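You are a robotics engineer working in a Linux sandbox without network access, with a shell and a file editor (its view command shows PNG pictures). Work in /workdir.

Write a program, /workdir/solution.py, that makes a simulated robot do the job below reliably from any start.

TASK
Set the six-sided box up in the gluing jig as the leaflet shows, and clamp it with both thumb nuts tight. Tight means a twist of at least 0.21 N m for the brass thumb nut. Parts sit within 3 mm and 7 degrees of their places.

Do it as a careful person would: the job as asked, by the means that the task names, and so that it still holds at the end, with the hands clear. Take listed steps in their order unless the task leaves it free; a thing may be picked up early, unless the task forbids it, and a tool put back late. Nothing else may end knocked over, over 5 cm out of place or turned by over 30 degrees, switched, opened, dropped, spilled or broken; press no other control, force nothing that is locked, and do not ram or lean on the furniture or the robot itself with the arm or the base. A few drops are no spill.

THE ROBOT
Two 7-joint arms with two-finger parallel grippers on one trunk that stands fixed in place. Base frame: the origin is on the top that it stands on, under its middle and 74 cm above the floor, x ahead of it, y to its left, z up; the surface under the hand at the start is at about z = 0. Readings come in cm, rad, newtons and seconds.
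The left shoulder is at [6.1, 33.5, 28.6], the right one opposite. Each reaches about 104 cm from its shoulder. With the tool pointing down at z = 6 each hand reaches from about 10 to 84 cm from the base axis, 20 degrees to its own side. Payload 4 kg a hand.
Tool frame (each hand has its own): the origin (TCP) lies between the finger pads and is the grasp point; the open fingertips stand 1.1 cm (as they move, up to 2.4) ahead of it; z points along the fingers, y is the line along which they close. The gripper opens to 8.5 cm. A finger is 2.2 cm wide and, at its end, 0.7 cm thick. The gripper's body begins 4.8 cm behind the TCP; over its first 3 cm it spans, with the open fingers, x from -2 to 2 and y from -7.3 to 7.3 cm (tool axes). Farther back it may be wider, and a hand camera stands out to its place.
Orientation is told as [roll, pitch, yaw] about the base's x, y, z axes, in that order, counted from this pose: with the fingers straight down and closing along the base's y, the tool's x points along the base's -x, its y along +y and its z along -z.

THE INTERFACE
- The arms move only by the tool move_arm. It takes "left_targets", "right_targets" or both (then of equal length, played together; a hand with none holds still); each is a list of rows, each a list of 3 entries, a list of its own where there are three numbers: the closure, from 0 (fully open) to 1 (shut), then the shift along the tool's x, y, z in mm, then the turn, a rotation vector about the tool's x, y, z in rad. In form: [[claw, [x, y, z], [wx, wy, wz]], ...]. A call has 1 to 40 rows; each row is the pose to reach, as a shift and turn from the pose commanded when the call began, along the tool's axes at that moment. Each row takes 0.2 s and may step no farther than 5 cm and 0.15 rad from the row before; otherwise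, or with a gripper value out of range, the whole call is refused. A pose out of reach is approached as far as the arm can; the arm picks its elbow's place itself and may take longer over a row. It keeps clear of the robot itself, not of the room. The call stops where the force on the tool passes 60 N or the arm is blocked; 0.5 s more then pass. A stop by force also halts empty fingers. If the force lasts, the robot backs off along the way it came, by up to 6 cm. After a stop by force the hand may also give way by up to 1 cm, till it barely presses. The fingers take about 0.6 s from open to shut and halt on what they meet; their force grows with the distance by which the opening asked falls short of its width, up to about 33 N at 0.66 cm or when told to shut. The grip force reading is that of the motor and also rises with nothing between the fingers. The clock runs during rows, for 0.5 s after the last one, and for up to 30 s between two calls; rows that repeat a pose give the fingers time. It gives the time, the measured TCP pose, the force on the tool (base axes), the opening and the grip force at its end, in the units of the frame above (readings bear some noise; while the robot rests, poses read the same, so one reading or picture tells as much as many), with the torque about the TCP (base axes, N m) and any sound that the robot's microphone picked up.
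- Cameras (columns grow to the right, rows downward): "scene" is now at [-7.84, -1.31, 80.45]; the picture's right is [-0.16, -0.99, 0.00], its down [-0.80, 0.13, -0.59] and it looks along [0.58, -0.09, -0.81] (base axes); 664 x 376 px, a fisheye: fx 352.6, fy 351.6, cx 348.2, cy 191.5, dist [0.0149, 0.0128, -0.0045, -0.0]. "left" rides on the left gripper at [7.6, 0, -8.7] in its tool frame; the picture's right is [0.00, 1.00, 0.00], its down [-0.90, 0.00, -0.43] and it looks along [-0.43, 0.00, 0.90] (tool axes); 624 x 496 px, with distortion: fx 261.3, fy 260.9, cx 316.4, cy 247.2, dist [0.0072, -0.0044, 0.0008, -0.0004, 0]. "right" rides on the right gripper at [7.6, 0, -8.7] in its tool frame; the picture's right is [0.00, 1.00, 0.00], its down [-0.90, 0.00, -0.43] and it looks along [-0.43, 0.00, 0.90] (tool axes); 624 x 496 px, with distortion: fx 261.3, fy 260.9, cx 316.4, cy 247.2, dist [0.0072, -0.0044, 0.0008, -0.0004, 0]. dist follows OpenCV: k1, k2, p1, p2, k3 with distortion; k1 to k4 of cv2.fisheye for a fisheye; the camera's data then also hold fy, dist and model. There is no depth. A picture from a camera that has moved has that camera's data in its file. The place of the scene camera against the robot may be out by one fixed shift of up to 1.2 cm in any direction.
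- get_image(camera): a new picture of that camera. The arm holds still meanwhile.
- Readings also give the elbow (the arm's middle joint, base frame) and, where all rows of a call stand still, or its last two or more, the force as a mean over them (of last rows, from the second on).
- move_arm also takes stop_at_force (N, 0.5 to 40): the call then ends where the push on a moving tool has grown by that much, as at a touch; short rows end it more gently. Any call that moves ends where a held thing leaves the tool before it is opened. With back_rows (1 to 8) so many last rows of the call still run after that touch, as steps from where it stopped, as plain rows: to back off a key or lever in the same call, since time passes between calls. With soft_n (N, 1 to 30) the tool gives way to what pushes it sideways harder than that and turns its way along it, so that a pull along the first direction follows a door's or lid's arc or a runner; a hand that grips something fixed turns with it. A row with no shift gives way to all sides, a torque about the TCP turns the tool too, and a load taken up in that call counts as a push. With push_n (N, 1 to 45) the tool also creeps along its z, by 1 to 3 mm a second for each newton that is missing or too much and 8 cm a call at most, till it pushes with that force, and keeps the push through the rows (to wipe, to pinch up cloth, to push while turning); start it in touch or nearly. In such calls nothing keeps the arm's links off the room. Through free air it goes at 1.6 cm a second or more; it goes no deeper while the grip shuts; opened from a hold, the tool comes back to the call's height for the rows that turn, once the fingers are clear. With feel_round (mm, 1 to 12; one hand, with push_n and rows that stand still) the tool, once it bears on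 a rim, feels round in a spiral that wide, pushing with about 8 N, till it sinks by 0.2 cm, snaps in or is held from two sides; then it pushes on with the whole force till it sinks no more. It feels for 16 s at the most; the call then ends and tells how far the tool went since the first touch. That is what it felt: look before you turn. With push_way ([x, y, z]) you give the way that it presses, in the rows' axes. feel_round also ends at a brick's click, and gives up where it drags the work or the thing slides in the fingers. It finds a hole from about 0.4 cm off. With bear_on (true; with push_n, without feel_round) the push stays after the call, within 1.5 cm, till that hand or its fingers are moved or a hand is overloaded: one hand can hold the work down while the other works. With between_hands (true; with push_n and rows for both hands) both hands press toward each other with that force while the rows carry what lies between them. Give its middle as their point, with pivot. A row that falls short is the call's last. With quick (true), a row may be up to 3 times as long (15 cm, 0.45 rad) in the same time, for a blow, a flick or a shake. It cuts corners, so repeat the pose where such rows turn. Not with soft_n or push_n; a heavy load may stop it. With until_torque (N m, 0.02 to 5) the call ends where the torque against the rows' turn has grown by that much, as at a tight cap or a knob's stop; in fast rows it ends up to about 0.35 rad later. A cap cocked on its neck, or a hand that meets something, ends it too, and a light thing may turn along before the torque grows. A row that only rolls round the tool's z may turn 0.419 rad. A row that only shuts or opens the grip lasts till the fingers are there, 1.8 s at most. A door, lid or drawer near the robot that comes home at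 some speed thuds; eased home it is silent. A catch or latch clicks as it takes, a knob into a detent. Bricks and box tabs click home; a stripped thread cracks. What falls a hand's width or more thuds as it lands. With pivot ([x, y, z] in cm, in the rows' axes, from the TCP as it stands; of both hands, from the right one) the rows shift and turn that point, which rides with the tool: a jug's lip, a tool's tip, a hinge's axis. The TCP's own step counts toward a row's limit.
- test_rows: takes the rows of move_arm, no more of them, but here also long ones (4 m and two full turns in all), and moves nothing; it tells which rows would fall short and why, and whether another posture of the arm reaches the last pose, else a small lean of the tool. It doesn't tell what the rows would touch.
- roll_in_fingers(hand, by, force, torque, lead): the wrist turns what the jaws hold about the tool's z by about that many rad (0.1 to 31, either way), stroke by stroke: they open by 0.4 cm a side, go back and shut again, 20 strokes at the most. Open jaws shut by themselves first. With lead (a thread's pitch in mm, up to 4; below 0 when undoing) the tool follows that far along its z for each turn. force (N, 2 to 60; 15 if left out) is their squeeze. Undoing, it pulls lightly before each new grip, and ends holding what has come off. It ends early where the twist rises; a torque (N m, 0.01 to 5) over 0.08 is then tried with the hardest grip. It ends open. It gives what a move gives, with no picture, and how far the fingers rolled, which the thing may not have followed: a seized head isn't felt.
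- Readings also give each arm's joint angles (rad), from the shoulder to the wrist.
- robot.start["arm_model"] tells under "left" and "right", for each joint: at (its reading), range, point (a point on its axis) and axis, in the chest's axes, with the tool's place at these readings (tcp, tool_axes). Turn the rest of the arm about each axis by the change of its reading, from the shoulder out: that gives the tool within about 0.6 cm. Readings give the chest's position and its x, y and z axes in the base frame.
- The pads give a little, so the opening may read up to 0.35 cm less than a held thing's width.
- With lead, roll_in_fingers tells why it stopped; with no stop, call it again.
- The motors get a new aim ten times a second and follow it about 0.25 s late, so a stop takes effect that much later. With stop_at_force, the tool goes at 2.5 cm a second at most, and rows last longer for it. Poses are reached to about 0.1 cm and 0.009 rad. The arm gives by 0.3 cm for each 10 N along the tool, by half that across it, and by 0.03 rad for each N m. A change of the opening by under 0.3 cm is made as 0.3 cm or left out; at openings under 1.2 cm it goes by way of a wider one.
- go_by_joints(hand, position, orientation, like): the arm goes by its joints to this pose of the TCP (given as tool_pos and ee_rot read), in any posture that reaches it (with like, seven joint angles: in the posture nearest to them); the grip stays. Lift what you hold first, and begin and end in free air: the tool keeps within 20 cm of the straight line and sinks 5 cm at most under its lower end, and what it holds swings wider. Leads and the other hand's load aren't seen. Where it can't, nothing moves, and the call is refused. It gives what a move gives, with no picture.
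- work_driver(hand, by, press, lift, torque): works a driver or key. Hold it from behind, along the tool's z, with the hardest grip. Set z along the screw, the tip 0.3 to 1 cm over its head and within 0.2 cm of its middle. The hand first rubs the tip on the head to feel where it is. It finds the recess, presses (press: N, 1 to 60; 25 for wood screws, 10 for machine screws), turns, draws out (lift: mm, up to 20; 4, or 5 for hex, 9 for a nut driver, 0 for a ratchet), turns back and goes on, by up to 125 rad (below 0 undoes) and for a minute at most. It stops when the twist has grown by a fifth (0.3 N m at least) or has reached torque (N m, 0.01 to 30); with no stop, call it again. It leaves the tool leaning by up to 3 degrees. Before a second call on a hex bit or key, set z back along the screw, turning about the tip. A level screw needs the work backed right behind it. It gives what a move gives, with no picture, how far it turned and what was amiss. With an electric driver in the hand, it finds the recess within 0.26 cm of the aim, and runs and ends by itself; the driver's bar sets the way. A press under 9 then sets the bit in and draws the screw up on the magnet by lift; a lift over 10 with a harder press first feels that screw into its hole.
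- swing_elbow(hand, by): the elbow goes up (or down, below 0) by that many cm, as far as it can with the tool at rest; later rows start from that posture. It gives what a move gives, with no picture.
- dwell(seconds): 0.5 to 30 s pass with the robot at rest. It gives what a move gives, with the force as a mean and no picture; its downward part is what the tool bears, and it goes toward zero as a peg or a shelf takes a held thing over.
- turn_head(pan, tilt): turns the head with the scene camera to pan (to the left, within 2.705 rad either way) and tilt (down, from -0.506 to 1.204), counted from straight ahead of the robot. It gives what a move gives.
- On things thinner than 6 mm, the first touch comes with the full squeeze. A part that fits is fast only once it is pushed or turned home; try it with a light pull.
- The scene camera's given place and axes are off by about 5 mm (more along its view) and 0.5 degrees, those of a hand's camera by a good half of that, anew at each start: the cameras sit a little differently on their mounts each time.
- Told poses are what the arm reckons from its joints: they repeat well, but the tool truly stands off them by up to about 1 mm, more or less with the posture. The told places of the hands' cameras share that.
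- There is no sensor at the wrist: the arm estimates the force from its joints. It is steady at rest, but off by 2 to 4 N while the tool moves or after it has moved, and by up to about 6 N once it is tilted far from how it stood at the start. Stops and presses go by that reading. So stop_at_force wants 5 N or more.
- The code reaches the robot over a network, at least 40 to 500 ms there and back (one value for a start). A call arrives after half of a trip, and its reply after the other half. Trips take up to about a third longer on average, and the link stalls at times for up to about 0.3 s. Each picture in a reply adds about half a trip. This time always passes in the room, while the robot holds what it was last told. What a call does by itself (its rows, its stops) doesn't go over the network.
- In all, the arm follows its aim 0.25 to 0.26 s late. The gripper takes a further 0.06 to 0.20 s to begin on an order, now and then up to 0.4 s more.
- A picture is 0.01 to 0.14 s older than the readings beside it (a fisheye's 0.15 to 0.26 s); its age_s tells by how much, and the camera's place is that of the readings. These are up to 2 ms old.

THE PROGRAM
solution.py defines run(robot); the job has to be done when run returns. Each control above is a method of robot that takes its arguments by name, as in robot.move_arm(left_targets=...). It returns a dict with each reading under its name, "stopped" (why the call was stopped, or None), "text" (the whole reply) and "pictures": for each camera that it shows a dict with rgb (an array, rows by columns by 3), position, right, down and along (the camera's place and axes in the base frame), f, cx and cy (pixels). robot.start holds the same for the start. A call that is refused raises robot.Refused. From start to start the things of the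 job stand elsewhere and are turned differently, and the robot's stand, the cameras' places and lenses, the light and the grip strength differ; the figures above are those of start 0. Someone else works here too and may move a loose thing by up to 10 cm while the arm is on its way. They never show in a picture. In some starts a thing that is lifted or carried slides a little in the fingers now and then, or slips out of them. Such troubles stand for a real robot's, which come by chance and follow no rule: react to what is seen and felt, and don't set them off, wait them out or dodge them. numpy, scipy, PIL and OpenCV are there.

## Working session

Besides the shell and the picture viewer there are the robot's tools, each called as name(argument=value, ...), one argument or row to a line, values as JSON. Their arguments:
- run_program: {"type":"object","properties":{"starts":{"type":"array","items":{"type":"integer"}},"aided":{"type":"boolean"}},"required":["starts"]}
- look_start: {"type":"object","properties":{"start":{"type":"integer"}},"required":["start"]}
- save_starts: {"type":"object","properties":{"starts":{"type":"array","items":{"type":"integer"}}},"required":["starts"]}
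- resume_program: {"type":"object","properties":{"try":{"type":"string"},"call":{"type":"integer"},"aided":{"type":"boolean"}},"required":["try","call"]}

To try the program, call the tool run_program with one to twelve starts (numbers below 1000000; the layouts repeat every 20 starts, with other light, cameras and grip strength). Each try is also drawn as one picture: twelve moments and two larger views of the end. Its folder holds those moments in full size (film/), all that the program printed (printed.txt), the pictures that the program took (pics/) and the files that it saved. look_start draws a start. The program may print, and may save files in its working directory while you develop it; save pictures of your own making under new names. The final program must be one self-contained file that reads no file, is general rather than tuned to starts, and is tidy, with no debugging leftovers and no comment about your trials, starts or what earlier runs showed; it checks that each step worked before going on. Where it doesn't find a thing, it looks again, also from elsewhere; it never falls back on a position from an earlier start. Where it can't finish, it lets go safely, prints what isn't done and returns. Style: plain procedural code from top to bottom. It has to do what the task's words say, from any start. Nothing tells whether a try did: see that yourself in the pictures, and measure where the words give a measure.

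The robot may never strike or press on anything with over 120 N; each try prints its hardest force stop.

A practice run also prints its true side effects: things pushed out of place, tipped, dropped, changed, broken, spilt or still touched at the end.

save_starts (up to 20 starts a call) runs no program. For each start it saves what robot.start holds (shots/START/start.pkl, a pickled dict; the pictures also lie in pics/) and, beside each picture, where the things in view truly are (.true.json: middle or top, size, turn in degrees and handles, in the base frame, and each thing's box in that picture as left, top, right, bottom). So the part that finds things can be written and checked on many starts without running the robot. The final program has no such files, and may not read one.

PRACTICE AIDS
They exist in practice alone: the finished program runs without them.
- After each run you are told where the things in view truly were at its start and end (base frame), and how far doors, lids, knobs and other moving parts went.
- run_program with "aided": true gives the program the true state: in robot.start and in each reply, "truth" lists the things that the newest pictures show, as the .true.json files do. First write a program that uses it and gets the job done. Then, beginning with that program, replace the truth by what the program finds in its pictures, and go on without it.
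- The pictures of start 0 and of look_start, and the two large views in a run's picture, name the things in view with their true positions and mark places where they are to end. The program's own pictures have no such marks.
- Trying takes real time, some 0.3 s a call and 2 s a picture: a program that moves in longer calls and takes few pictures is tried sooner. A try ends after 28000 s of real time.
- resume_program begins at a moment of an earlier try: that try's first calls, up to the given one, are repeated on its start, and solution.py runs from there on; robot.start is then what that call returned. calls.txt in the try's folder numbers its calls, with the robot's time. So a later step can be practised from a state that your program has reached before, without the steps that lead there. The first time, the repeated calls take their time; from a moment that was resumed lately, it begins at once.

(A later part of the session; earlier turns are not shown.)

```bash
cd /workdir && ls && wc -l src/*.py && cat src/a_geo.py && cat src/b_arm.py
```

```text
__pycache__
build.sh
dv.py
e.py
e1.py
eb.py
ed.py
exp1.py
jigfit.npy
lg.py
lib0.py
lib1.py
lo.sh
m1.py
m2.py
m3.py
m4.py
m5.py
m6.py
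m7.py
ml.npy
mont.py
pics
queue.txt
runs
shapefit.py
shots
showtruth.py
solution.py
src
src_v1
src_v2
src_v3
src_v4
start0
t1.py
t2.py
t3.py
v
vis0.py
x.py
  246 src/a_geo.py
  300 src/b_arm.py
  175 src/c_see.py
  236 src/d_find.py
  123 src/dev.py
  306 src/e_move.py
  307 src/f_job.py
 1693 total
"""Sets the six-sided box up in the gluing jig and clamps it with both thumb nuts.

The leaflet's order: six walls, six corner blocks, bottom board, pressing pad, clamp bar, two nuts.
Every part is found by fitting its edges to pictures of the hand cameras, measured again in the
fingers, set in its place by feel and then checked by eye.

Lengths are in cm and angles in degrees (joints in rad). A pose is a 4 x 4 matrix. Once the jig is
found, poses are told in its frame: the origin on the bench under its middle, x away from the robot,
the studs along y.
"""
import functools
import itertools

import cv2
import numpy as np
from numpy.linalg import inv, norm
from scipy.optimize import least_squares
from scipy.spatial.transform import Rotation


# ---------------------------------------------------------------- geometry

def frame(x=0.0, y=0.0, z=0.0, yaw=0.0, pitch=0.0, roll=0.0):
    pose = np.eye(4)
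    pose[:3, :3] = Rotation.from_euler("xyz", [roll, pitch, yaw], degrees=True).as_matrix()
    pose[:3, 3] = x, y, z
    return pose


def twist(vector):
    """The pose given by a shift and a rotation vector."""
    pose = np.eye(4)
    pose[:3, :3] = cv2.Rodrigues(np.array(vector[3:], float))[0]
    pose[:3, 3] = vector[:3]
    return pose


def untwist(pose):
    return np.r_[pose[:3, 3], Rotation.from_matrix(pose[:3, :3]).as_rotvec()]


def moved(pose, points):
    return np.asarray(points, float) @ pose[:3, :3].T + pose[:3, 3]


def raised(pose, by):
    return frame(z=by) @ pose


def gap(one, other):
    """How far two poses are apart: the distance and the angle."""
    step = untwist(inv(one) @ other)
    return norm(step[:3]), np.degrees(norm(step[3:]))


def near(one, other, length, angle):
    return np.all(np.less(gap(one, other), (length, angle)))


def heading_of(direction):
    return np.degrees(np.arctan2(direction[1], direction[0]))


def box(x, y, z):
    """A box from its ranges, as its middle's pose and its half sizes."""
    low, high = np.array([x, y, z], float).T
    return frame(*(low + high) / 2), (high - low) / 2


def placed(pose, boxes):
    return [(pose @ middle, half) for middle, half in boxes]


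def swollen(boxes, by):
    return [(middle, half + by) for middle, half in boxes]


def corners(boxes):
    signs = np.array(list(itertools.product((-1, 1), repeat=3)))
    return np.vstack([moved(middle, signs * half) for middle, half in boxes])


def skin(boxes, step=0.7):
    """Points all over the faces of boxes."""
    points = []
    for middle, half in boxes:
        axes = [np.linspace(-1, 1, int(2 * size / step) + 2) for size in half]
        grid = np.stack(np.meshgrid(*axes), -1).reshape(-1, 3)
        points.append(moved(middle, grid[np.abs(grid).max(1) == 1] * half))
    return np.vstack(points)


def distance(points, boxes):
    """Each point's distance from the nearest box, below 0 inside one."""
    if not boxes:
        return np.full(len(points), 99.0)
    middles, halves = (np.array(each) for each in zip(*boxes))
    out = np.abs((points - middles[:, None, :3, 3]) @ middles[:, :3, :3]) - halves[:, None]
    outside = np.maximum(out, 0)
    inside = np.minimum(np.maximum(np.maximum(out[..., 0], out[..., 1]), out[..., 2]), 0)
    return (np.sqrt(np.einsum("bpk,bpk->bp", outside, outside)) + inside).min(0)


def hidden(place, points, boxes):
    """Which points lie behind a box, as seen from a place."""
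    covered, nearly = np.zeros(len(points), bool), 1 - 0.3 / norm(points - place, axis=1)
    for middle, half in boxes:
        start, way = (place - middle[:3, 3]) @ middle[:3, :3], (points - place) @ middle[:3, :3] + 1e-9
        one, other = (-half - start) / way, (half - start) / way
        enters, leaves = np.minimum(one, other).max(1), np.maximum(one, other).min(1)
        covered |= (enters < leaves) & (enters > 0) & (enters < nearly)
    return covered


def polygon(radius, sides):
    turn = np.arange(sides) * 2 * np.pi / sides
    return radius * np.c_[np.cos(turn), np.sin(turn)]


def hexagon(half_width):
    return polygon(half_width / np.cos(np.pi / 6), 6)


def oblong(half_x, half_y):
    return np.array([(half_x, half_y), (-half_x, half_y), (-half_x, -half_y), (half_x, -half_y)])


def hex_boxes(half_width, z):
    side = half_width * np.tan(np.pi / 6)
    slab = box((-side, side), (-half_width, half_width), z)
    return [(frame(yaw=yaw) @ slab[0], slab[1]) for yaw in (0, 60, 120)]


def solid(layers, step):
    """Samples of the edges of a solid whose outline is given at several heights.

    A row holds a point, the edge's direction and the normals of the two faces that meet there,
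    each as long as its face is wide.
    """
    rings = [np.c_[outline, np.full(len(outline), z)] for z, outline in layers]
    count, outline = len(rings[0]), layers[0][1]
    sides = [np.cross(np.roll(low, -1, 0) - low, high - low) for low, high in zip(rings, rings[1:])]
    top = np.tile([0, 0, np.prod(np.ptp(outline, axis=0))], (count, 1))
    faces = [-top] + sides + [top]
    lines = [(ring[i], ring[(i + 1) % count], faces[k][i], faces[k + 1][i])
             for k, ring in enumerate(rings) for i in range(count)]
    lines += [(rings[k][i], rings[k + 1][i], faces[k + 1][i - 1], faces[k + 1][i])
              for k in range(len(sides)) for i in range(count)]
    rows = []
    for start, end, one, other in lines:
        length = norm(end - start)
        number = max(2 if start[2] == end[2] and count < 10 else 1, round(length / step))
        rows += [np.r_[start + (end - start) * (i + 0.5) / number, np.r_[end - start, one, other] / length]
                 for i in range(number)]
    return np.array(rows)


def rim(outline, z, step, facing=1):
    """Samples of an outline that shows from above (or from below, with facing -1)."""
    rows = solid([(z - 1, outline), (z, outline)], step)
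    rows = rows[rows[:, 2] == z]
    rows[:, 6:9] = rows[:, 9:12] = 0, 0, 9 * facing
    return rows


def turned(pose, rows):
    """Edge samples carried to a pose."""
    rows = (rows.reshape(-1, 3) @ pose[:3, :3].T).reshape(-1, 12)
    rows[:, :3] += pose[:3, 3]
    return rows


# ---------------------------------------------------------------- the jig, the parts and the bench

STUD_Y, STUD_TOP, WALL_TOP = 9.8, 11.2, 5.7
SIDES = [frame(yaw=30 + 60 * k) for k in range(6)]
TIPS = [frame(yaw=60 * k) for k in range(6)]


def block_outline(apex):
    half = np.array([(0.9, 0.9), (0.48, 1.3), (-apex - 0.75, 1.3)])
    return np.vstack([half, (-apex, 0), half[::-1] * [1, -1]])


def holes(radius, height, places=(0,)):
    return np.vstack([turned(frame(x), rim(polygon(radius, 12), z, 1, facing))
                      for x in places for z, facing in ((0, -1), (height, 1))])


# A part's frame lies in the middle of its foot (a block's at its hole, with the notch toward -x).
EDGES = {
    "jig": np.vstack([rim(hexagon(4.83), 2.6, 0.7), rim(oblong(10, 12.5), 1.2, 2.5)]
                     + [turned(side @ frame(5.845), rim(oblong(0.38, 1.22), 2.6, 0.7)) for side in SIDES]
                     + [turned(frame(y=y), rim(polygon(radius, sides), z, 1))
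                        for y in (-STUD_Y, STUD_Y) for radius, sides, z in ((0.3, 6, STUD_TOP), (0.82, 12, 8.95))]),
    "leaflet": turned(frame(pitch=-61) @ frame(15.3), rim(oblong(15.3, 21.3), 0, 1.5)),
    "wall": solid([(0, oblong(2.85, 0.15)), (4.5, oblong(2.85, 0.15))], 0.3),
    "block": np.vstack([solid([(0, block_outline(0.88)), (0.4, block_outline(1.16)), (5.1, block_outline(1.16)),
                               (5.5, block_outline(0.88))], 0.4), holes(0.41, 5.5)]),
    "board": solid([(0, hexagon(5.3)), (0.3, hexagon(5.3))], 0.5),
    "pad": np.vstack([solid([(0, hexagon(5.2)), (0.9, hexagon(5.2))], 0.6), rim(polygon(1.78, 20), 2.9, 1)]),
    "bar": np.vstack([solid([(0, oblong(11.5, 1.3)), (1.3, oblong(11.5, 1.3))], 0.6),
                      holes(0.48, 1.3, (-STUD_Y, STUD_Y))]),
    "nut": np.vstack([solid([(0.5, polygon(1.45, 24)), (1.7, polygon(1.485, 24))], 0.45), holes(0.385, 1.7)]),
}
BOXES = {
    "wall": [box((-2.85, 2.85), (-0.15, 0.15), (0, 4.5))],
    "block": [box((-1.9, 0.9), (-1.3, 1.3), (0, 5.5))],
    "board": hex_boxes(5.3, (0, 0.3)),
    "pad": hex_boxes(5.2, (0, 0.9)) + hex_boxes(1.7, (0.9, 2.9)),
    "bar": [box((-11.5, 11.5), (-1.3, 1.3), (0, 1.3))],
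    "nut": hex_boxes(1.4, (0, 1.7)),
}
# What of a part may hide its own edges.
BODY = {"block": [box((-1.0, 0.45), (-1.25, 1.25), (0.05, 5.45))]
        + [box((-1.75, -1.0), side, (0.4, 5.1)) for side in ((1.17, 1.25), (-1.25, -1.17))]}
SEATS = {
    "wall": [side @ frame(5.15, 0, 1.2, yaw=90) for side in SIDES],
    "block": [tip @ frame(7.4, 0, 1.2) for tip in TIPS],
    "board": [frame(z=WALL_TOP)],
    "pad": [frame(z=6.0)],
    "bar": [frame(z=8.9, yaw=90)],
    "nut": [frame(0, y, 10.2) for y in (-STUD_Y, STUD_Y)],
}
HAND = {"wall": "left", "block": "right", "board": "left", "pad": "left", "bar": "right", "nut": "right"}
OTHER = {"left": "right", "right": "left"}

# What is fixed to the bench with the jig, as zones to keep out of.
BENCH_TOP = [box((-44, 40), (-65, 120), (-20, 0))]
JIG_BOXES = (
    [box((-10, 10), (-12.5, 12.5), (0, 1.2))] + hex_boxes(4.9, (1.2, 2.6))
    + [(side @ frame(5.8, 0, 1.9), np.array([0.45, 1.2, 0.7])) for side in SIDES]
    + [(tip @ frame(7.4, 0, 2.9), np.array([0.35, 0.35, 1.7])) for tip in TIPS]
    + [box((-r, r), (y - r, y + r), (1.2, top))
       for y in (-STUD_Y, STUD_Y) for r, top in ((0.8, 9), (0.4, STUD_TOP))])
LEAFLET_BOXES = [(frame(pitch=29) @ frame(4, 0, 15.3), np.array([4, 21.3, 15.3])), box((8, 20), (-21.3, 21.3), (0, 15))]
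ROBOT_BOXES = [box((-10, 6), (-5.5, 5.5), (0, 90))] + [box((1.2, 10.8), (y - 4.8, y + 4.8), (0, 24)) for y in (-33, 33)]
RACK_SLOTS = -6 + 3.6 * np.arange(6)
ROOM_BOXES = [
    box((-8.1, 14.1), (17, 22), (0, 2)),                                        # rack of the walls
    box((-6.2, -1.8), (30, 37), (0, 2)),                                        # holder of the board
    box((-11, 19), (44.3, 120), (0, 12)),                                       # the neighbouring kit
    box((17, 37), (68, 120), (0, 27)),                                          # its leaflet
    box((-60, 60), (-90, -63), (0, 150)),                                       # side wall
    box((37.3, 60), (-90, 120), (0, 150)),                                      # back wall
]


# ---------------------------------------------------------------- what is known while the job runs

STATE = {}


def begin(robot):
    STATE.clear()
    STATE.update(robot=robot, reading=robot.start, model=robot.start["arm_model"],
                 chest=np.array(robot.start["chest position"], float), fixed=[], lost=None,
                 loose={kind: [] for kind in SEATS}, seated={kind: {} for kind in SEATS})
    for hand in OTHER:
        STATE[hand] = {"jig": np.eye(4), "mount_error": np.eye(4), "aim": None, "load": None,
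                       "barred": [], "bench_colour": None, "opening": reading(hand, "width")}
        STATE[hand]["mount"] = inv(tool(hand)) @ camera_pose(robot.start["pictures"][hand])


def reading(hand, name):
    return STATE["reading"][f"{hand}_{name}"]


def command(control, **arguments):
    """Calls a control of the robot, keeps its readings and tells why it stopped, if it did."""
    try:
        STATE["reading"] = getattr(STATE["robot"], control)(**arguments)
    except STATE["robot"].Refused as refusal:
        return f"refused: {refusal}"
    return STATE["reading"]["stopped"]


def standing():
    """The boxes of all that is fixed to the bench, the robot's own feet included."""
    return placed(inv(STATE["right"]["jig"]), ROBOT_BOXES) + STATE["fixed"]


def obstacles(without=None):
    """The boxes of all that stands on the bench."""
    boxes = standing()
    for kind in SEATS:
        for pose in STATE["loose"][kind] + list(STATE["seated"][kind].values()):
            if pose is not without:
                boxes += placed(pose, BOXES[kind])
    return boxes


# ---------------------------------------------------------------- the arms

DOWN = np.diag([-1.0, 1.0, -1.0, 1.0])
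JOINT_LIMITS = np.array([2.8, 2.0, 2.8, 2.46, 2.0, 1.92, 2.8])


def tool_at(x, y, z, heading, lean=0.0):
    """A pose of the tool with the fingers down. Its camera looks toward the heading; lean tips the wrist that way."""
    return frame(x, y, z, yaw=heading, pitch=lean) @ DOWN


def tool(hand):
    told = frame(*reading(hand, "tool_pos"), *np.degrees(reading(hand, "ee_rot"))[::-1]) @ DOWN
    return inv(STATE[hand]["jig"]) @ told


def joints(hand):
    return np.array(reading(hand, "joint angles"), float)


def forward(hand, angles):
    """The tool's pose at these joint angles, and a point and the direction of each joint's axis."""
    model = STATE["model"][hand]
    pose = inv(STATE[hand]["jig"])
    pose[:3, 3] += pose[:3, :3] @ STATE["chest"]
    points, axes = [], []
    for axis, point, turn in zip(np.array(model["axis"]), np.array(model["point"]), angles - model["at"]):
        points.append(moved(pose, point))
        axes.append(pose[:3, :3] @ axis)
        step = twist(np.r_[0, 0, 0, axis / norm(axis) * turn])
        step[:3, 3] = point - step[:3, :3] @ point
        pose = pose @ step
    end = np.eye(4)
    end[:3, :3], end[:3, 3] = np.transpose(model["tool_axes"]), model["tcp"]
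    return pose @ end, np.array(points), np.array(axes)


def posture(hand, pose):
    """Joint angles for a pose with the elbow upright over the line from shoulder to wrist, or None."""
    told = STATE[hand]["jig"] @ pose
    out = moved(told, [0, 0, -31]) - STATE["chest"] - STATE["model"][hand]["point"][1]
    if not 25 < norm(out) < 72:
        return None
    swing = np.arctan2(out[1], out[0]) * np.sign(STATE["model"][hand]["axis"][0][2])
    elbow = np.arccos((out @ out - 42.1 ** 2 - 31.4 ** 2) / (2 * 42.1 * 31.4))
    shoulder = np.arccos(out[2] / norm(out)) - np.arcsin(31.4 * np.sin(elbow) / norm(out))
    angles = np.array([swing, shoulder, 0, elbow, 0, 0, 0])
    _, _, axes = forward(hand, angles)
    forearm = axes[4] * np.sign(axes[4] @ (inv(STATE[hand]["jig"])[:3, :3] @ out + [0, 0, -20]))
    bend = np.cross(forearm, pose[:3, 2])
    angles[4] = np.arctan(np.cross(axes[5], bend) @ axes[4] / (axes[5] @ bend + 1e-9))
    angles[5] = np.arctan2(forward(hand, angles)[2][5] @ bend, forearm @ pose[:3, 2])
    reached, _, axes = forward(hand, angles)
    angles[6] = np.arctan2(np.cross(reached[:3, 0], pose[:3, 0]) @ axes[6], reached[:3, 0] @ pose[:3, 0])
    return solved(hand, pose, angles, JOINT_LIMITS)


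def solved(hand, pose, angles, limits):
    """Joint angles for a pose, near the given ones and within limits, or None."""
    for _ in range(20):
        reached, points, axes = forward(hand, angles)
        turn = cv2.Rodrigues(pose[:3, :3] @ reached[:3, :3].T)[0].ravel()
        error = np.r_[(pose - reached)[:3, 3] / 30, turn]
        if np.abs(error).max() < 2e-3:
            return angles if np.all(np.abs(angles) < limits) else None
        slopes = np.r_[np.cross(axes, reached[:3, 3] - points).T / 30, axes.T]
        slopes[:, 2] *= 0.05
        angles = angles + slopes.T @ np.linalg.solve(slopes @ slopes.T + 2e-4 * np.eye(6), error)
    return None


def fingertip(opening):
    """How far the fingertips stand ahead of the tool's origin."""
    return np.sqrt(5.75 ** 2 - (opening / 2 - 0.55) ** 2) - 3.3


@functools.lru_cache(maxsize=None)
def fingers(opening):
    """The boxes of the fingers and their linkage in the tool's frame."""
    inner, tip = opening / 2, fingertip(opening)
    knuckle = np.interp(opening, [0, 2.6, 4.3, 8.5], [5.7, 6.1, 6.3, 6.4]), np.interp(opening, [0, 8.5], [-6.2, -8.7])
    boxes = [box((-1.1, 1.1), (inner, inner + 0.75), (tip - 0.7, tip)),
             box((-1.1, 1.1), (inner, inner + 1.3), (tip - 4.2, tip - 0.7)),
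             box((-1.4, 1.4), (inner, inner + 3.1), (tip - 5.5, tip - 4.2))]
    for start, end, half_width in (((inner + 2.5, tip - 5), knuckle, 1.2), ((inner + 0.7, tip - 4.6), (1.3, -7.7), 1.95)):
        (y, z), (dy, dz) = np.add(start, end) / 2, np.subtract(end, start)
        boxes.append((frame(0, y, z, roll=np.degrees(np.arctan2(dz, dy))),
                      np.array([half_width, np.hypot(dy, dz) / 2 + 0.4, 0.65])))
    return boxes + placed(frame(yaw=180), boxes)


@functools.lru_cache(maxsize=None)
def hand_balls(opening):
    """The hand as balls (x, y, z, radius) in the tool's frame: fingers, body, camera and wrist."""
    points = skin(fingers(opening))
    body = [(0, -2, -8.3, 2.3), (0, 2, -8.3, 2.3), (0, 0, -12.5, 4.5), (-3.8, 0, -10.2, 2.9), (8.3, 0, -10, 2.6),
            (5.2, 0, -11.8, 1.6), (0, 0, -17, 4.5), (5, -2, -17.5, 3.2), (5, 2, -17.5, 3.2), (0, 0, -22, 4.8),
            (0, 0, -27, 5), (0, 0, -31, 6)]
    return np.vstack([np.c_[points, np.zeros(len(points))], body])


def arm_balls(hand, angles):
    _, points, _ = forward(hand, angles)
    line = np.vstack([np.linspace(points[1], points[3], 9), np.linspace(points[3], points[5], 7)])
    return np.c_[line, np.full(len(line), 5.5)]


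def hand_room(pose, opening, boxes):
    """The least distance of a hand from the boxes and, but for its fingers, from the bench."""
    balls = hand_balls(round(opening, 1))
    points, thin = moved(pose, balls[:, :3]), balls[:, 3] == 0
    near = [one for one in boxes if norm(one[0][:3, 3] - pose[:3, 3]) < norm(one[1]) + 14]
    thick = distance(points[~thin], boxes + BENCH_TOP) - balls[~thin, 3]
    return min(distance(points[thin], near).min(), thick.min())


def arm_room(hand, angles):
    balls = arm_balls(hand, angles)[3:]
    return (distance(balls[:, :3], standing()) - balls[:, 3]).min()


def arms_apart(hand, pose, angles):
    """The least distance between this arm, in the given posture, and the other one as it stands."""
    both = []
    for side, at, posed in ((hand, pose, angles), (OTHER[hand], tool(OTHER[hand]), joints(OTHER[hand]))):
        balls = np.vstack([hand_balls(0.0)[-12:], (0, 0, -3, 6)])
        balls[:, :3] = moved(at, balls[:, :3])
        both.append(np.vstack([balls, arm_balls(side, posed)]))
    one, other = both
    return (norm(one[:, None, :3] - other[:, :3], axis=2) - one[:, None, 3] - other[:, 3]).min()


def aim(hand):
    """The pose that the hand was last told to take."""
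    told = STATE[hand]["aim"]
    return tool(hand) if told is None else inv(STATE[hand]["jig"]) @ told


def play(hand, poses, **options):
    """Runs poses as rows of move_arm and tells why the arm stopped, if it did."""
    claw = 1 - min(STATE[hand]["opening"], 8.5) / 8.5
    for first in range(0, len(poses), 40):
        if STATE[hand]["load"] and not still_held(hand):
            return "dropped"
        chunk = poses[first:first + 40]
        start = aim(hand)
        steps = [untwist(inv(start) @ pose) for pose in chunk]
        rows = [[claw, (step[:3] * 10).tolist(), step[3:].tolist()] for step in steps]
        stopped = command("move_arm", **{f"{hand}_targets": rows}, **options)
        STATE[hand]["aim"] = STATE[hand]["jig"] @ chunk[-1]
        if stopped or gap(tool(hand), chunk[-1])[0] > 1:
            way = [pose for one, other in zip([start] + chunk, chunk) for pose in line(one, other, 0.03)] + [start]
            nearest = min(way, key=lambda pose: norm((pose - tool(hand))[:3, 3]))
            touched = stopped and "as much as was asked" in stopped
            STATE[hand]["aim"] = STATE[hand]["jig"] @ nearest if touched else None
            return stopped or "fell short"
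    return None


def line(start, end, pace, turn=7.0):
    """Poses on the straight way from one pose to another, at most pace and turn apart."""
    length, angle = gap(start, end)
    step = untwist(inv(start) @ end)
    count = int(max(length / pace, angle / turn)) + 1
    return [start @ twist(step * k / count) for k in range(1, count + 1)]


def slide(hand, pose, pace=2.0, **options):
    return play(hand, line(aim(hand), pose, pace) + [pose], **options)


def set_opening(hand, opening):
    STATE[hand]["opening"] = opening
    if abs(reading(hand, "width") - opening) > 0.1:
        play(hand, [aim(hand)] * 2)


def jump(hand, pose, angles):
    """Goes by the joints to a pose and a posture."""
    told = STATE[hand]["jig"] @ pose
    orientation = Rotation.from_matrix((told @ DOWN)[:3, :3]).as_euler("xyz")
    stopped = command("go_by_joints", hand=hand, position=told[:3, 3].tolist(), orientation=orientation.tolist(),
                      like=angles.tolist())
    STATE[hand]["aim"] = None if stopped else told
    return stopped


def room_at(hand, angles, boxes):
    """How far the hand, its load and its arm keep from other things in a posture, and that arm from the other."""
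    pose, load = forward(hand, angles)[0], STATE[hand]["load"]
    carried = skin(placed(pose @ load["grip"], BOXES[load["kind"]]), 1.0) if load else pose[None, :3, 3]
    return np.array([hand_room(pose, reading(hand, "width"), boxes), distance(carried, boxes + BENCH_TOP).min(),
                     arm_room(hand, angles), arms_apart(hand, pose, angles)])


def swing(one, other, step):
    return np.linspace(one, other, int(np.abs((other - one) * (4, 4, 2, 3, 2, 2, 1)).max() / step) + 2)[1:]


def route(hand, first, last):
    """Postures through which the arm can swing freely from the first to the last, or None."""
    boxes, limits = obstacles(), np.max([JOINT_LIMITS, np.abs(first) + 0.05], axis=0)
    ends, chance = [(angles, room_at(hand, angles, boxes)) for angles in (first, last)], np.random.default_rng(0)

    def clear(angles):
        needed = np.min([room - 0.15 + 2.5 * max(norm(angles - end) - 0.1, 0) for end, room in ends], axis=0)
        return np.all(room_at(hand, angles, boxes) > np.minimum(needed, 1.2))

    def free(one, other):
        return all(map(clear, chance.permutation(swing(one, other, 0.2))))

    def shortened(way):
        if len(way) == 1:
            return []
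        far = next(k for k in range(len(way) - 1, 0, -1) if k == 1 or free(way[0], way[k]))
        return [way[far]] + shortened(way[far:])

    if free(first, last):
        return [last]
    for level in (15, 19, 24, 30):
        poses = [forward(hand, angles)[0] for angles in (first, last)]
        way = [first] + [solved(hand, raised(pose, max(0, level - pose[2, 3])), angles, limits)
                         for pose, angles in zip(poses, (first, last))] + [last]
        if all(angles is not None for angles in way) and all(free(way[k], way[k + 1]) for k in (1, 0, 2)):
            return shortened(way)
    trees = [[first]], [[last]]
    for _ in range(900):
        via = first + (last - first) * chance.uniform(-0.1, 1.1) + chance.normal(size=7) * (0.4, 0.3, 0, 0.4, 0.5, 0.5, 0.8)
        if np.any(np.abs(via) > limits) or forward(hand, via)[0][2, 2] > -0.4:
            continue
        ways = [min(tree, key=lambda way: norm(way[-1] - via)) for tree in trees]
        for tree, way in zip(trees, ways):
            tree += [way + [angles] for angles in list(itertools.takewhile(clear, swing(way[-1], via, 0.2)))[-1:]]
        if all(np.allclose(tree[-1][-1], via) for tree in trees):
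            return shortened(ways[0] + [via] + ways[1][::-1])
    return None


def travel(hand, pose):
    """Takes the hand to a pose in free air, round all that is in the way. Tells whether it got there."""
    last = None if pose is None else posture(hand, pose)
    way = None if last is None else route(hand, joints(hand), last)
    for angles in way or ():
        target = pose if angles is last else forward(hand, angles)[0]
        stopped = jump(hand, target, angles)
        if stopped and stopped.startswith("refused") and abs(angles[6] - joints(hand)[6]) < 1.5:
            stopped = play(hand, [forward(hand, one)[0] for one in swing(joints(hand), angles, 0.1)] + [target])
        if stopped or (STATE[hand]["load"] and not still_held(hand)):
            return False
    return way is not None


def still_held(hand):
    return reading(hand, "width") > 0.12 and abs(reading(hand, "width") - STATE[hand]["load"]["width"]) < 0.35
```

```bash
cd /workdir && cat src/c_see.py && cat src/d_find.py
```

```text
# ---------------------------------------------------------------- pictures

def camera_pose(picture):
    pose = np.eye(4)
    axes = np.transpose([picture["right"], picture["down"], picture["along"]])
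    pose[:3, :3], pose[:3, 3] = Rotation.from_matrix(axes).as_matrix(), picture["position"]
    return pose


def look(hand):
    return as_view(hand, STATE["robot"].get_image(camera=hand)["pictures"][hand], reading(hand, "width"))


def as_view(hand, picture, opening):
    """A picture with what the fitting needs: its lens, the slopes of its colours and where the fingers hide things."""
    image = np.asarray(picture["rgb"], np.float32)
    view = {"hand": hand, "told": camera_pose(picture), "image": cv2.GaussianBlur(image, (0, 0), 0.6),
            "lens": (picture["f"], picture["fy"], picture["cx"], picture["cy"], *picture["dist"][:4])}
    soft = cv2.GaussianBlur(image, (0, 0), 1.0)
    dx, dy = (cv2.Sobel(soft, cv2.CV_32F, *order, scale=1 / 8) for order in ((1, 0), (0, 1)))
    view["slopes"] = cv2.GaussianBlur(np.dstack([dx * dx, dx * dy, dy * dy]).reshape(*dx.shape[:2], 3, 3).sum(3),
                                      (0, 0), 0.7)
    view["field"] = np.zeros(image.shape[:2], np.uint8)
    view["field"][4:int(picture["cy"] + 0.62 * picture["fy"]), 4:-4] = 1
    into_camera = inv(STATE[hand]["mount"] @ STATE[hand]["mount_error"])
    view["fingers"], view["free"] = placed(into_camera, swollen(fingers(round(opening, 1)), 0.1)), view["field"].copy()
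    for one in view["fingers"]:
        hull = cv2.convexHull(np.round(to_pixels(view, corners([one]))).astype(np.int32))
        cv2.fillConvexPoly(view["free"], hull, 0)
    return view


def eye(view):
    """Where the camera truly was."""
    return inv(STATE[view["hand"]]["jig"]) @ view["told"] @ STATE[view["hand"]]["mount_error"]


def tool_of(view):
    return inv(STATE[view["hand"]]["jig"]) @ view["told"] @ inv(STATE[view["hand"]]["mount"])


def to_pixels(view, points):
    """Points in the camera's frame as columns and rows."""
    fx, fy, cx, cy, k1, k2, p1, p2 = view["lens"]
    depth = np.maximum(points[..., 2], 0.5)
    x, y = points[..., 0] / depth, points[..., 1] / depth
    r2 = np.minimum(x * x + y * y, 3)
    gain = 1 + r2 * (k1 + r2 * k2)
    return np.stack([fx * (x * gain + 2 * p1 * x * y + p2 * (r2 + 2 * x * x)) + cx,
                     fy * (y * gain + 2 * p2 * x * y + p1 * (r2 + 2 * y * y)) + cy], -1)


def sample(image, pixels):
    column = np.clip(pixels[..., 0] + 0.5, 0, image.shape[1] - 1).astype(int)
    return image[np.clip(pixels[..., 1] + 0.5, 0, image.shape[0] - 1).astype(int), column]


def in_sight(view, points, rows):
    """For edge samples in the camera's frame: their pixels, their normals there and which of them face the camera."""
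    pixels = to_pixels(view, points)
    along = rows[:, 3:5] * points[..., 2:] - points[..., :2] * rows[:, 5:6]
    across = along[..., ::-1] * [1, -1] / (norm(along, axis=-1, keepdims=True) + 1e-9)
    away = norm(points, axis=-1)
    one, other = (-view["lens"][0] * (points * rows[:, k:k + 3]).sum(-1) / away ** 2 for k in (6, 9))
    bend = (rows[:, 6:9] * rows[:, 9:12]).sum(1) / norm(rows[:, 6:9], axis=1) / norm(rows[:, 9:12], axis=1)
    crease = (np.minimum(one, other) > 2.2) & ((bend < 0.9) | (norm(rows[:, 6:9], axis=1) > 8.9))
    return pixels, across, ((one * other < 0) | crease) & (points[..., 2] > 1)


def nearest_edges(view, pixels, across, reach):
    """Looks across each sample for the steepest change of colour: how far off it is, and whether there is one."""
    steps = np.arange(-reach - 1, reach + 1.01, 0.5)
    profile = 0
    for side in (-1.2, 0, 1.2):
        spots = (pixels + side * across[:, ::-1] * [1, -1])[:, None] + steps[:, None] * across[:, None]
        profile = profile + cv2.remap(view["image"], spots.astype(np.float32), None, cv2.INTER_LINEAR) / 3
    slope, steps = norm(profile[:, 2:] - profile[:, :-2], axis=2), steps[2:-2]
    before, here, after = slope[:, :-2], slope[:, 1:-1], slope[:, 2:]
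    peaks = np.where((here >= before) & (here >= after) & (here > 3.5), np.sqrt(here), 0)
    best = np.arange(len(pixels)), np.argmax(peaks * np.exp(-(steps / reach) ** 2), 1)
    bow = np.minimum(before[best] - 2 * here[best] + after[best], -1e-6)
    return steps[best[1]] + 0.25 * (before[best] - after[best]) / bow, peaks[best] > 0


def fit(views, shape, pose, slack, cover=(), tint=None, pivot=None, reaches=(4, 2.5, 1.5, 1.5), mount_slack=(0,) * 6):
    """Moves a shape from its guessed pose till its edges lie on those of the pictures.

    slack tells how far it may be off, along and about the pivot's axes. Gives the pose, the share of
    its visible edges that were found and the change of the camera's mount.
    """
    pivot = frame(*pose[:3, 3]) if pivot is None else pivot
    sigma = np.r_[slack[:3], np.radians(slack[3:]), mount_slack[:3], np.radians(mount_slack[3:])]
    free, change = np.flatnonzero(sigma), np.zeros(12)
    eyes, rest, edges = [eye(view) for view in views], inv(pivot) @ pose, EDGES[shape]

    def relative(camera, change):
        return inv(camera @ twist(change[6:])) @ pivot @ twist(change[:6]) @ rest

    def misses(change):
        return np.concatenate([((to_pixels(view, moved(relative(camera, change), points)) - target) * across).sum(1)
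                               for view, camera, points, target, across in matches])

    for reach in reaches:
        matches, visible = [], 0
        for view, camera in zip(views, eyes):
            rows = turned(relative(camera, change), edges)
            pixels, across, shown = in_sight(view, rows[:, :3], rows)
            shown &= sample(view["field"], pixels) > 0
            screens = view["fingers"] + placed(inv(camera), cover) + placed(relative(camera, change), BODY.get(shape, ()))
            shown[shown] = ~hidden(np.zeros(3), rows[shown, :3], screens)
            if shown.any():
                pixels, across, visible = pixels[shown], across[shown], visible + shown.sum()
                shift, found = nearest_edges(view, pixels, across, reach)
                if tint and reach < 2:
                    found &= np.any([sample(tinted(view, tint), pixels + side * across) for side in (-2, 2)], axis=0)
                matches.append((view, camera, edges[shown][found, :3],
                                (pixels + shift[:, None] * across)[found], across[found]))
        if visible < 8:
            return pose, 0.0, np.eye(4)
        for _ in range(3):
            error = misses(change)
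            slopes = np.transpose([(misses(change + 1e-4 * np.eye(12)[k]) - error) / 1e-4 for k in free])
            weighted = slopes.T * 4 / (1 + (3.5 * error / reach) ** 2)
            change[free] -= np.linalg.solve(weighted @ slopes + np.diag(sigma[free] ** -2.0),
                                            weighted @ error + change[free] / sigma[free] ** 2)
    return pivot @ twist(change[:6]) @ rest, (np.abs(misses(change)) < 0.8).sum() / visible, twist(change[6:])


def scan(view, shape, pose, shifts):
    """How well the picture's edges match a shape at a pose, for each of many shifts of it."""
    into_camera = inv(eye(view))
    rows = turned(into_camera @ pose, np.random.default_rng(0).permutation(EDGES[shape])[:140])
    scores = []
    for chunk in np.array_split(shifts @ into_camera[:3, :3].T, len(shifts) // 1500 + 1):
        pixels, across, facing = in_sight(view, rows[:, :3] + chunk[:, None], rows)
        shown = facing & (sample(view["free"], pixels) > 0)
        xx, xy, yy = np.moveaxis(sample(view["slopes"], pixels), -1, 0)
        steep = xx * across[..., 0] ** 2 + 2 * xy * across[..., 0] * across[..., 1] + yy * across[..., 1] ** 2
        strength = np.maximum(np.sqrt(np.abs(steep)) - np.sqrt(np.abs(xx + yy - steep)), 0)
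        scores.append((shown * strength / (strength + 5)).sum(1) / np.maximum(shown.sum(1), 0.5 * facing.sum(1) + 1))
    return np.concatenate(scores)


def best_match(view, shape, poses, shifts):
    """Each pose at the shift that suits the picture best, with its score, the best first."""
    scores = [scan(view, shape, pose, shifts) for pose in poses]
    return sorted(((one.max(), frame(*shifts[one.argmax()]) @ pose) for one, pose in zip(scores, poses)),
                  key=lambda match: -match[0])


def grid(xs, ys, zs=(0,)):
    return np.stack(np.meshgrid(xs, ys, zs), -1).reshape(-1, 3).astype(float)


def span(reach, step):
    count = int(reach / step)
    return np.arange(-count, count + 1) * step


def tinted(view, tint):
    """Where the picture may show a material, judged by its colour against the bench's."""
    if tint not in view:
        bench = STATE[view["hand"]]["bench_colour"]
        soft = cv2.GaussianBlur(view["image"], (0, 0), 1.8 if tint == "green" else 1)
        red, green, blue = np.moveaxis(np.log((soft + 4) / (bench + 4)), -1, 0)
        warm, yellow = red - green, green - blue
        mask = {"red": (warm > 0.45) & (yellow < 0.25),
                "brass": (yellow > 0.5) | ((green > 0.3) & (yellow > 0.15) & (warm < 0.08)),
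                "green": (yellow - warm > 0.044) & (yellow < 0.3) & (warm < 0.03) | (green < -0.45) & (warm < 0.05),
                "wood": (yellow > 0.15) & (warm > -0.02) & (warm < 0.4) & (green > -0.3),
                "card": (yellow > 0.06) & (yellow < 0.32) & (warm > 0) & (warm < 0.25)}[tint]
        view[tint] = cv2.morphologyEx(mask.astype(np.uint8), cv2.MORPH_CLOSE, np.ones((5, 5))) > 0
    return view[tint]


# ---------------------------------------------------------------- finding the jig and the parts

TINT = {"jig": "wood", "wall": "card", "block": "red", "board": "card", "pad": "wood", "bar": "green", "nut": "brass"}
# Points of a part that have its colour, from wherever they are seen.
CORE = {
    "jig": np.vstack([(0, 0, 2.6), np.c_[hexagon(3.5), np.full(6, 2.6)]]),
    "wall": grid([0, -2, 2], [0], [3.2, 4]),
    "block": grid([-0.3], [0], [2.75, 1, 4.5]),
    "board": np.vstack([(0, 0, 0.15), np.c_[hexagon(3.3), np.full(6, 0.15)]]),
    "pad": np.vstack([(0, 0, 0.9), np.c_[hexagon(3.9), np.full(6, 0.9)]]),
    "bar": grid([0, -4, 4, -8, 8], [0], [0.9]),
    "nut": grid([0, -0.9, 0.9], [0], [1.2]),
}
BENCH_AREA = (-42, 36), (-62, 44)
# How a part stands to begin with: its pose, its possible turns and where on the bench it may be.
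STANDS = {
    "wall": [(frame(z=0.6), [90], ((x, x + 0.1), (18.5, 20.6))) for x in RACK_SLOTS],
    "block": [(frame(), range(0, 360, 10), BENCH_AREA)],
    "board": [(frame(z=5.9, roll=90), [90], ((-6, -2), (30, 37)))],
    "pad": [(frame(), range(0, 60, 3), BENCH_AREA)],
    "bar": [(frame(), np.arange(0, 180, 1.5), BENCH_AREA)],
    "nut": [(frame(), [0], BENCH_AREA)],
}
# A fallen block lies on its back, on a side or on its notch; it may also lie on the jig's plate or lean on it.
LYING = [frame(z=height, roll=roll) @ frame(pitch=90) @ frame(0.5, 0, -2.75)
         for roll, height in ((0, 1.4), (90, 1.3), (180, 1.4))]
FALLEN = {"block": [(raised(stand, z), range(0, 360, 10), area) for stand in LYING
                    for z, area in ((0, BENCH_AREA), (1.2, ((-10, 10), (-12.5, 12.5))))]}


def middle_of(kind, pose):
    return (pose @ BOXES[kind][0][0])[:3, 3]


def lying(kind, pose):
    return kind == "block" and pose[2, 2] < 0.8


def fit_loose(views, kind, guess, cover):
    """Fits a loose part, which rests flat unless it has fallen and two pictures say otherwise. Gives pose and support."""
    slack = (0.4, 0.4, 0.2, 2, 2, 8) if lying(kind, guess) and len(views) > 1 else (0.4, 0.4, 0.02, 0.2, 0.2, 8)
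    return fit(views, kind, guess, slack, cover, TINT[kind], frame(*middle_of(kind, guess)))[:2]


def bench_colour(view):
    """The commonest colour of a picture taken from above."""
    colours = cv2.GaussianBlur(view["image"], (0, 0), 2)[view["free"] > 0][::7]
    hues = np.diff(np.log(colours + 4), axis=1)
    counts, *bins = np.histogram2d(*hues.T, bins=np.arange(-0.6, 0.6, 0.01))
    peak = np.unravel_index(cv2.GaussianBlur(counts, (0, 0), 1.5).argmax(), counts.shape)
    return np.median(colours[norm(hues - [bins[0][peak[0]], bins[1][peak[1]]] - 0.005, axis=1) < 0.04], axis=0)


def candidates(view, shape, stands, within=None):
    """Poses at which a shape has the right colour, the best match of edges first."""
    into_camera, mask, core = inv(eye(view)), tinted(view, TINT[shape]), CORE[shape]

    def has_tint(points, unseen):
        pixels = to_pixels(view, moved(into_camera, points))
        return np.where(sample(view["free"], pixels) > 0, sample(mask, pixels), unseen)

    found = []
    for stand, turns, (xs, ys) in stands:
        stand = frame(*-moved(stand, core[0])[:2]) @ stand
        places = grid(np.arange(*xs, 0.25), np.arange(*ys, 0.25))
        if within is not None:
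            places = places[norm(places[:, :2] - within[0][:2], axis=1) < within[1]]
        places = places[has_tint(places + moved(stand, core[0]), False)]
        for turn in turns:
            pose, shifts = frame(yaw=turn) @ stand, places
            for point in moved(pose, core[1:]):
                shifts = shifts[has_tint(shifts + point, True)]
            if len(shifts):
                scores = scan(view, shape, pose, shifts)
                found += [(scores[k], frame(*shifts[k]) @ pose) for k in np.argsort(-scores)[:40] if scores[k] > 0.2]
    return sorted(found, key=lambda one: -one[0])


def overlap(kind, one, other):
    return distance(moved(one, CORE[kind]), placed(other, BOXES[kind])).min() < 0.8


def in_line(view, kind, pose, others):
    """Whether the picture's patch of a part is also that of other parts, in front of it or behind it."""
    place, boxes = eye(view)[:3, 3], [one for other in others for one in placed(other, BOXES[kind])]
    return hidden(place, place + 2 * (moved(pose, CORE[kind]) - place), boxes).mean() > 0.5


def spot(views, kind, within=None):
    """The loose parts of a kind that pictures show."""
    stands = STANDS[kind] + (FALLEN.get(kind, []) if STATE["lost"] is not None else [])
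    guesses = [one for view in views for one in candidates(view, kind, stands, within)]
    seated, tried, found = list(STATE["seated"][kind].values()), [], []
    for score, guess in sorted(guesses, key=lambda one: -one[0]):
        rivals = [(best, one) for best, one in tried if norm(middle_of(kind, one) - middle_of(kind, guess)) < 2.5]
        alike = [one for _, one in rivals if gap(guess, one)[1] < 50]
        if rivals and score < 0.75 * rivals[0][0] or len(alike) >= 2 or any(near(guess, one, 0.7, 25) for one in alike):
            continue
        if len(tried) >= 90:
            break
        tried.append((score, guess))
        pose, support = fit_loose(views, kind, guess, STATE["fixed"])
        if support > 0.55 and distance(middle_of(kind, pose)[None], STATE["fixed"])[0] > 0:
            found.append((support, pose))
    parts = []
    for support, pose in sorted(found, key=lambda one: -one[0]):
        doubled = kind == "block" and all(in_line(view, kind, pose, seated + parts) for view in views)
        if not doubled and not any(overlap(kind, pose, other) for other in seated + parts):
            parts.append(pose)
    return parts


def take_stock(views, kinds, within=None):
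    """Brings the list of loose parts up to date with pictures."""
    for kind in kinds:
        seen = spot(views, kind, within)
        kept = [pose for pose in STATE["loose"][kind] if not any(overlap(kind, pose, one) for one in seen)]
        STATE["loose"][kind] = kept + seen


def sighting(hand, target, away, headings, leans=(0,), below=12.0):
    """A pose from which the camera sees a point that far off and that many degrees from the tool's axis."""
    sight = STATE[hand]["mount"][:3, 3] + away * np.array([-np.sin(np.radians(below)), 0, np.cos(np.radians(below))])
    for lean, heading in itertools.product(leans, headings):
        pose = tool_at(*target, heading, lean) @ frame(*-sight)
        angles = posture(hand, pose)
        if angles is not None and min(hand_room(pose, 8.5, obstacles()), arm_room(hand, angles)) > 1.5:
            return pose
    return None


def park(hand):
    """Takes a hand up and out of the other's way."""
    side = 1 if hand == "left" else -1
    pose = inv(STATE[hand]["jig"]) @ tool_at(32, 36 * side, 33, 180)
    return gap(tool(hand), pose)[0] < 1 or travel(hand, pose) or jump(hand, pose, posture(hand, pose)) is None


def find_jig(hand):
    """Looks for the jig from above, from one place after another, and gives its pose."""
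    side = 1 if hand == "left" else -1
    for x, y in ((36, 5 * side), (28, -10 * side), (42, 20 * side), (44, -10 * side)):
        pose = sighting(hand, (x, y, 0), 43, (180, 225, 135), (10,), 15)
        if not travel(hand, pose):
            continue
        view = look(hand)
        STATE[hand]["bench_colour"] = bench_colour(view)
        stands = [(frame(), range(-90, 90, 3), ((10, 70), (-40, 40)))]
        for _, guess in candidates(view, "jig", stands)[:1]:
            jig, support, _ = fit([view], "jig", guess, (0.5, 0.5, 0.4, 0.4, 0.4, 3))
            if support > 0.6:
                return frame(*jig[:2, 3], yaw=heading_of(jig[:, 0]))
    return None


def calibrate(hand):
    """Views the jig from all round to learn both where it is and how the camera truly sits on the hand."""
    side = 1 if hand == "left" else -1
    if STATE[hand]["bench_colour"] is None:
        if not any(travel(hand, sighting(hand, (x, 0, 0), 38, (180, 225, 135), (10, 20, 0), 15)) for x in (-8, -2, 4)):
            return False
        STATE[hand]["bench_colour"] = bench_colour(look(hand))
    views, seen, shifts = [], [], grid(span(2.4, 0.12), span(2.4, 0.12))
    for heading, lean, away in ((180, 0, 23), (90, -20, 26), (10, 0, 23), (-80, 0, 23), (-150, 20, 23)):
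        pose = sighting(hand, (0, 0, 2), away, side * (heading + np.array([0, 20, -20, 40, -40])), (lean,))
        if travel(hand, pose):
            view = look(hand)
            _, guess = best_match(view, "jig", [np.eye(4)], shifts)[0]
            jig, support, _ = fit([view], "jig", guess, (0.5, 0.5, 0.5, 0.5, 0.5, 1.5))
            if support > 0.6:
                views, seen = views + [view], seen + [jig]
    if len(views) < 3:
        return False

    def misses(errors):
        apart = [untwist(inv(twist(errors[:6])) @ eye(view) @ twist(errors[6:]) @ inv(eye(view)) @ jig)
                 for view, jig in zip(views, seen)]
        return np.r_[np.ravel(apart / np.repeat([0.07, 0.004], 3)),
                     errors / (1, 1, 0.06, 0.001, 0.001, 0.03, 0.4, 0.4, 0.4, 0.006, 0.006, 0.006)]

    errors = least_squares(misses, np.zeros(12)).x
    STATE[hand]["mount_error"] = STATE[hand]["mount_error"] @ twist(errors[6:])
    jig, support, change = fit(views, "jig", twist(errors[:6]), (0.1, 0.1, 0.03, 0.05, 0.05, 0.2),
                               reaches=(2, 1.5, 1.5), mount_slack=(0.1,) * 6)
    STATE[hand].update(jig=STATE[hand]["jig"] @ jig, mount_error=STATE[hand]["mount_error"] @ change)
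    return support > 0.5


def find_leaflet(hand):
    """Finds where the leaflet stands behind the jig. Gives its boxes, wider ones if it is not made out."""
    for y in (0, -15, 15):
        pose = sighting(hand, (12, y, 0), 42, (180, 200, 160), (15, 5, 25), 20)
        if travel(hand, pose):
            view, shifts = look(hand), grid(np.arange(12, 24, 0.25), span(20, 0.25))
            _, guess = best_match(view, "leaflet", [frame(yaw=turn) for turn in span(8, 1)], shifts)[0]
            leaflet, support, _ = fit([view], "leaflet", guess, (0.5, 0.5, 0, 0, 1, 2))
            if support > 0.5:
                return placed(leaflet, LEAFLET_BOXES)
    return placed(frame(16, -3), LEAFLET_BOXES) + placed(frame(16, 8), LEAFLET_BOXES)


LOOKOUTS = {"left": [(3, 22, 27), (10, 32, 32), (-6, 26, 30), (18, 28, 30), (-18, 15, 34)],
            "right": [(-12, -20, 38), (8, -36, 38), (-12, -46, 36), (-20, 2, 34), (20, -42, 32), (-26, -18, 30),
                      (-26, -48, 30), (4, -12, 30)]}


def missing(kind):
    return len(SEATS[kind]) - len(STATE["seated"][kind]) - len(STATE["loose"][kind])


def survey(hand, kinds):
    """Looks over the bench from one place after another till all the loose parts of these kinds are found."""
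    for x, y, away in LOOKOUTS[hand]:
        if all(missing(kind) <= 0 for kind in kinds):
            return
        park(OTHER[hand])
        set_opening(hand, 8.5)
        if travel(hand, sighting(hand, (x, y, 0), away, (180, 210, 150, 240, 120, 270, 90, 0), (5,), 15)):
            take_stock([look(hand)], kinds)


def search(kind):
    """Looks for a missing part, first round the place where one was lost and then all over the bench."""
    hand, place, views = HAND[kind], STATE["lost"], []
    park(OTHER[hand])
    set_opening(hand, 8.5)
    for heading in () if place is None else (180, 90, 270, 0):
        pose = sighting(hand, (*place[:2], 0), 28, heading + np.array([0, 30, -30]), (-10, 5, 20), 15)
        if missing(kind) > 0 and travel(hand, pose):
            views.append(look(hand))
            if len(views) > 1:
                take_stock(views[-2:], [kind], (place, 18))
    survey(hand, [kind])
    survey(OTHER[hand], [kind])
```

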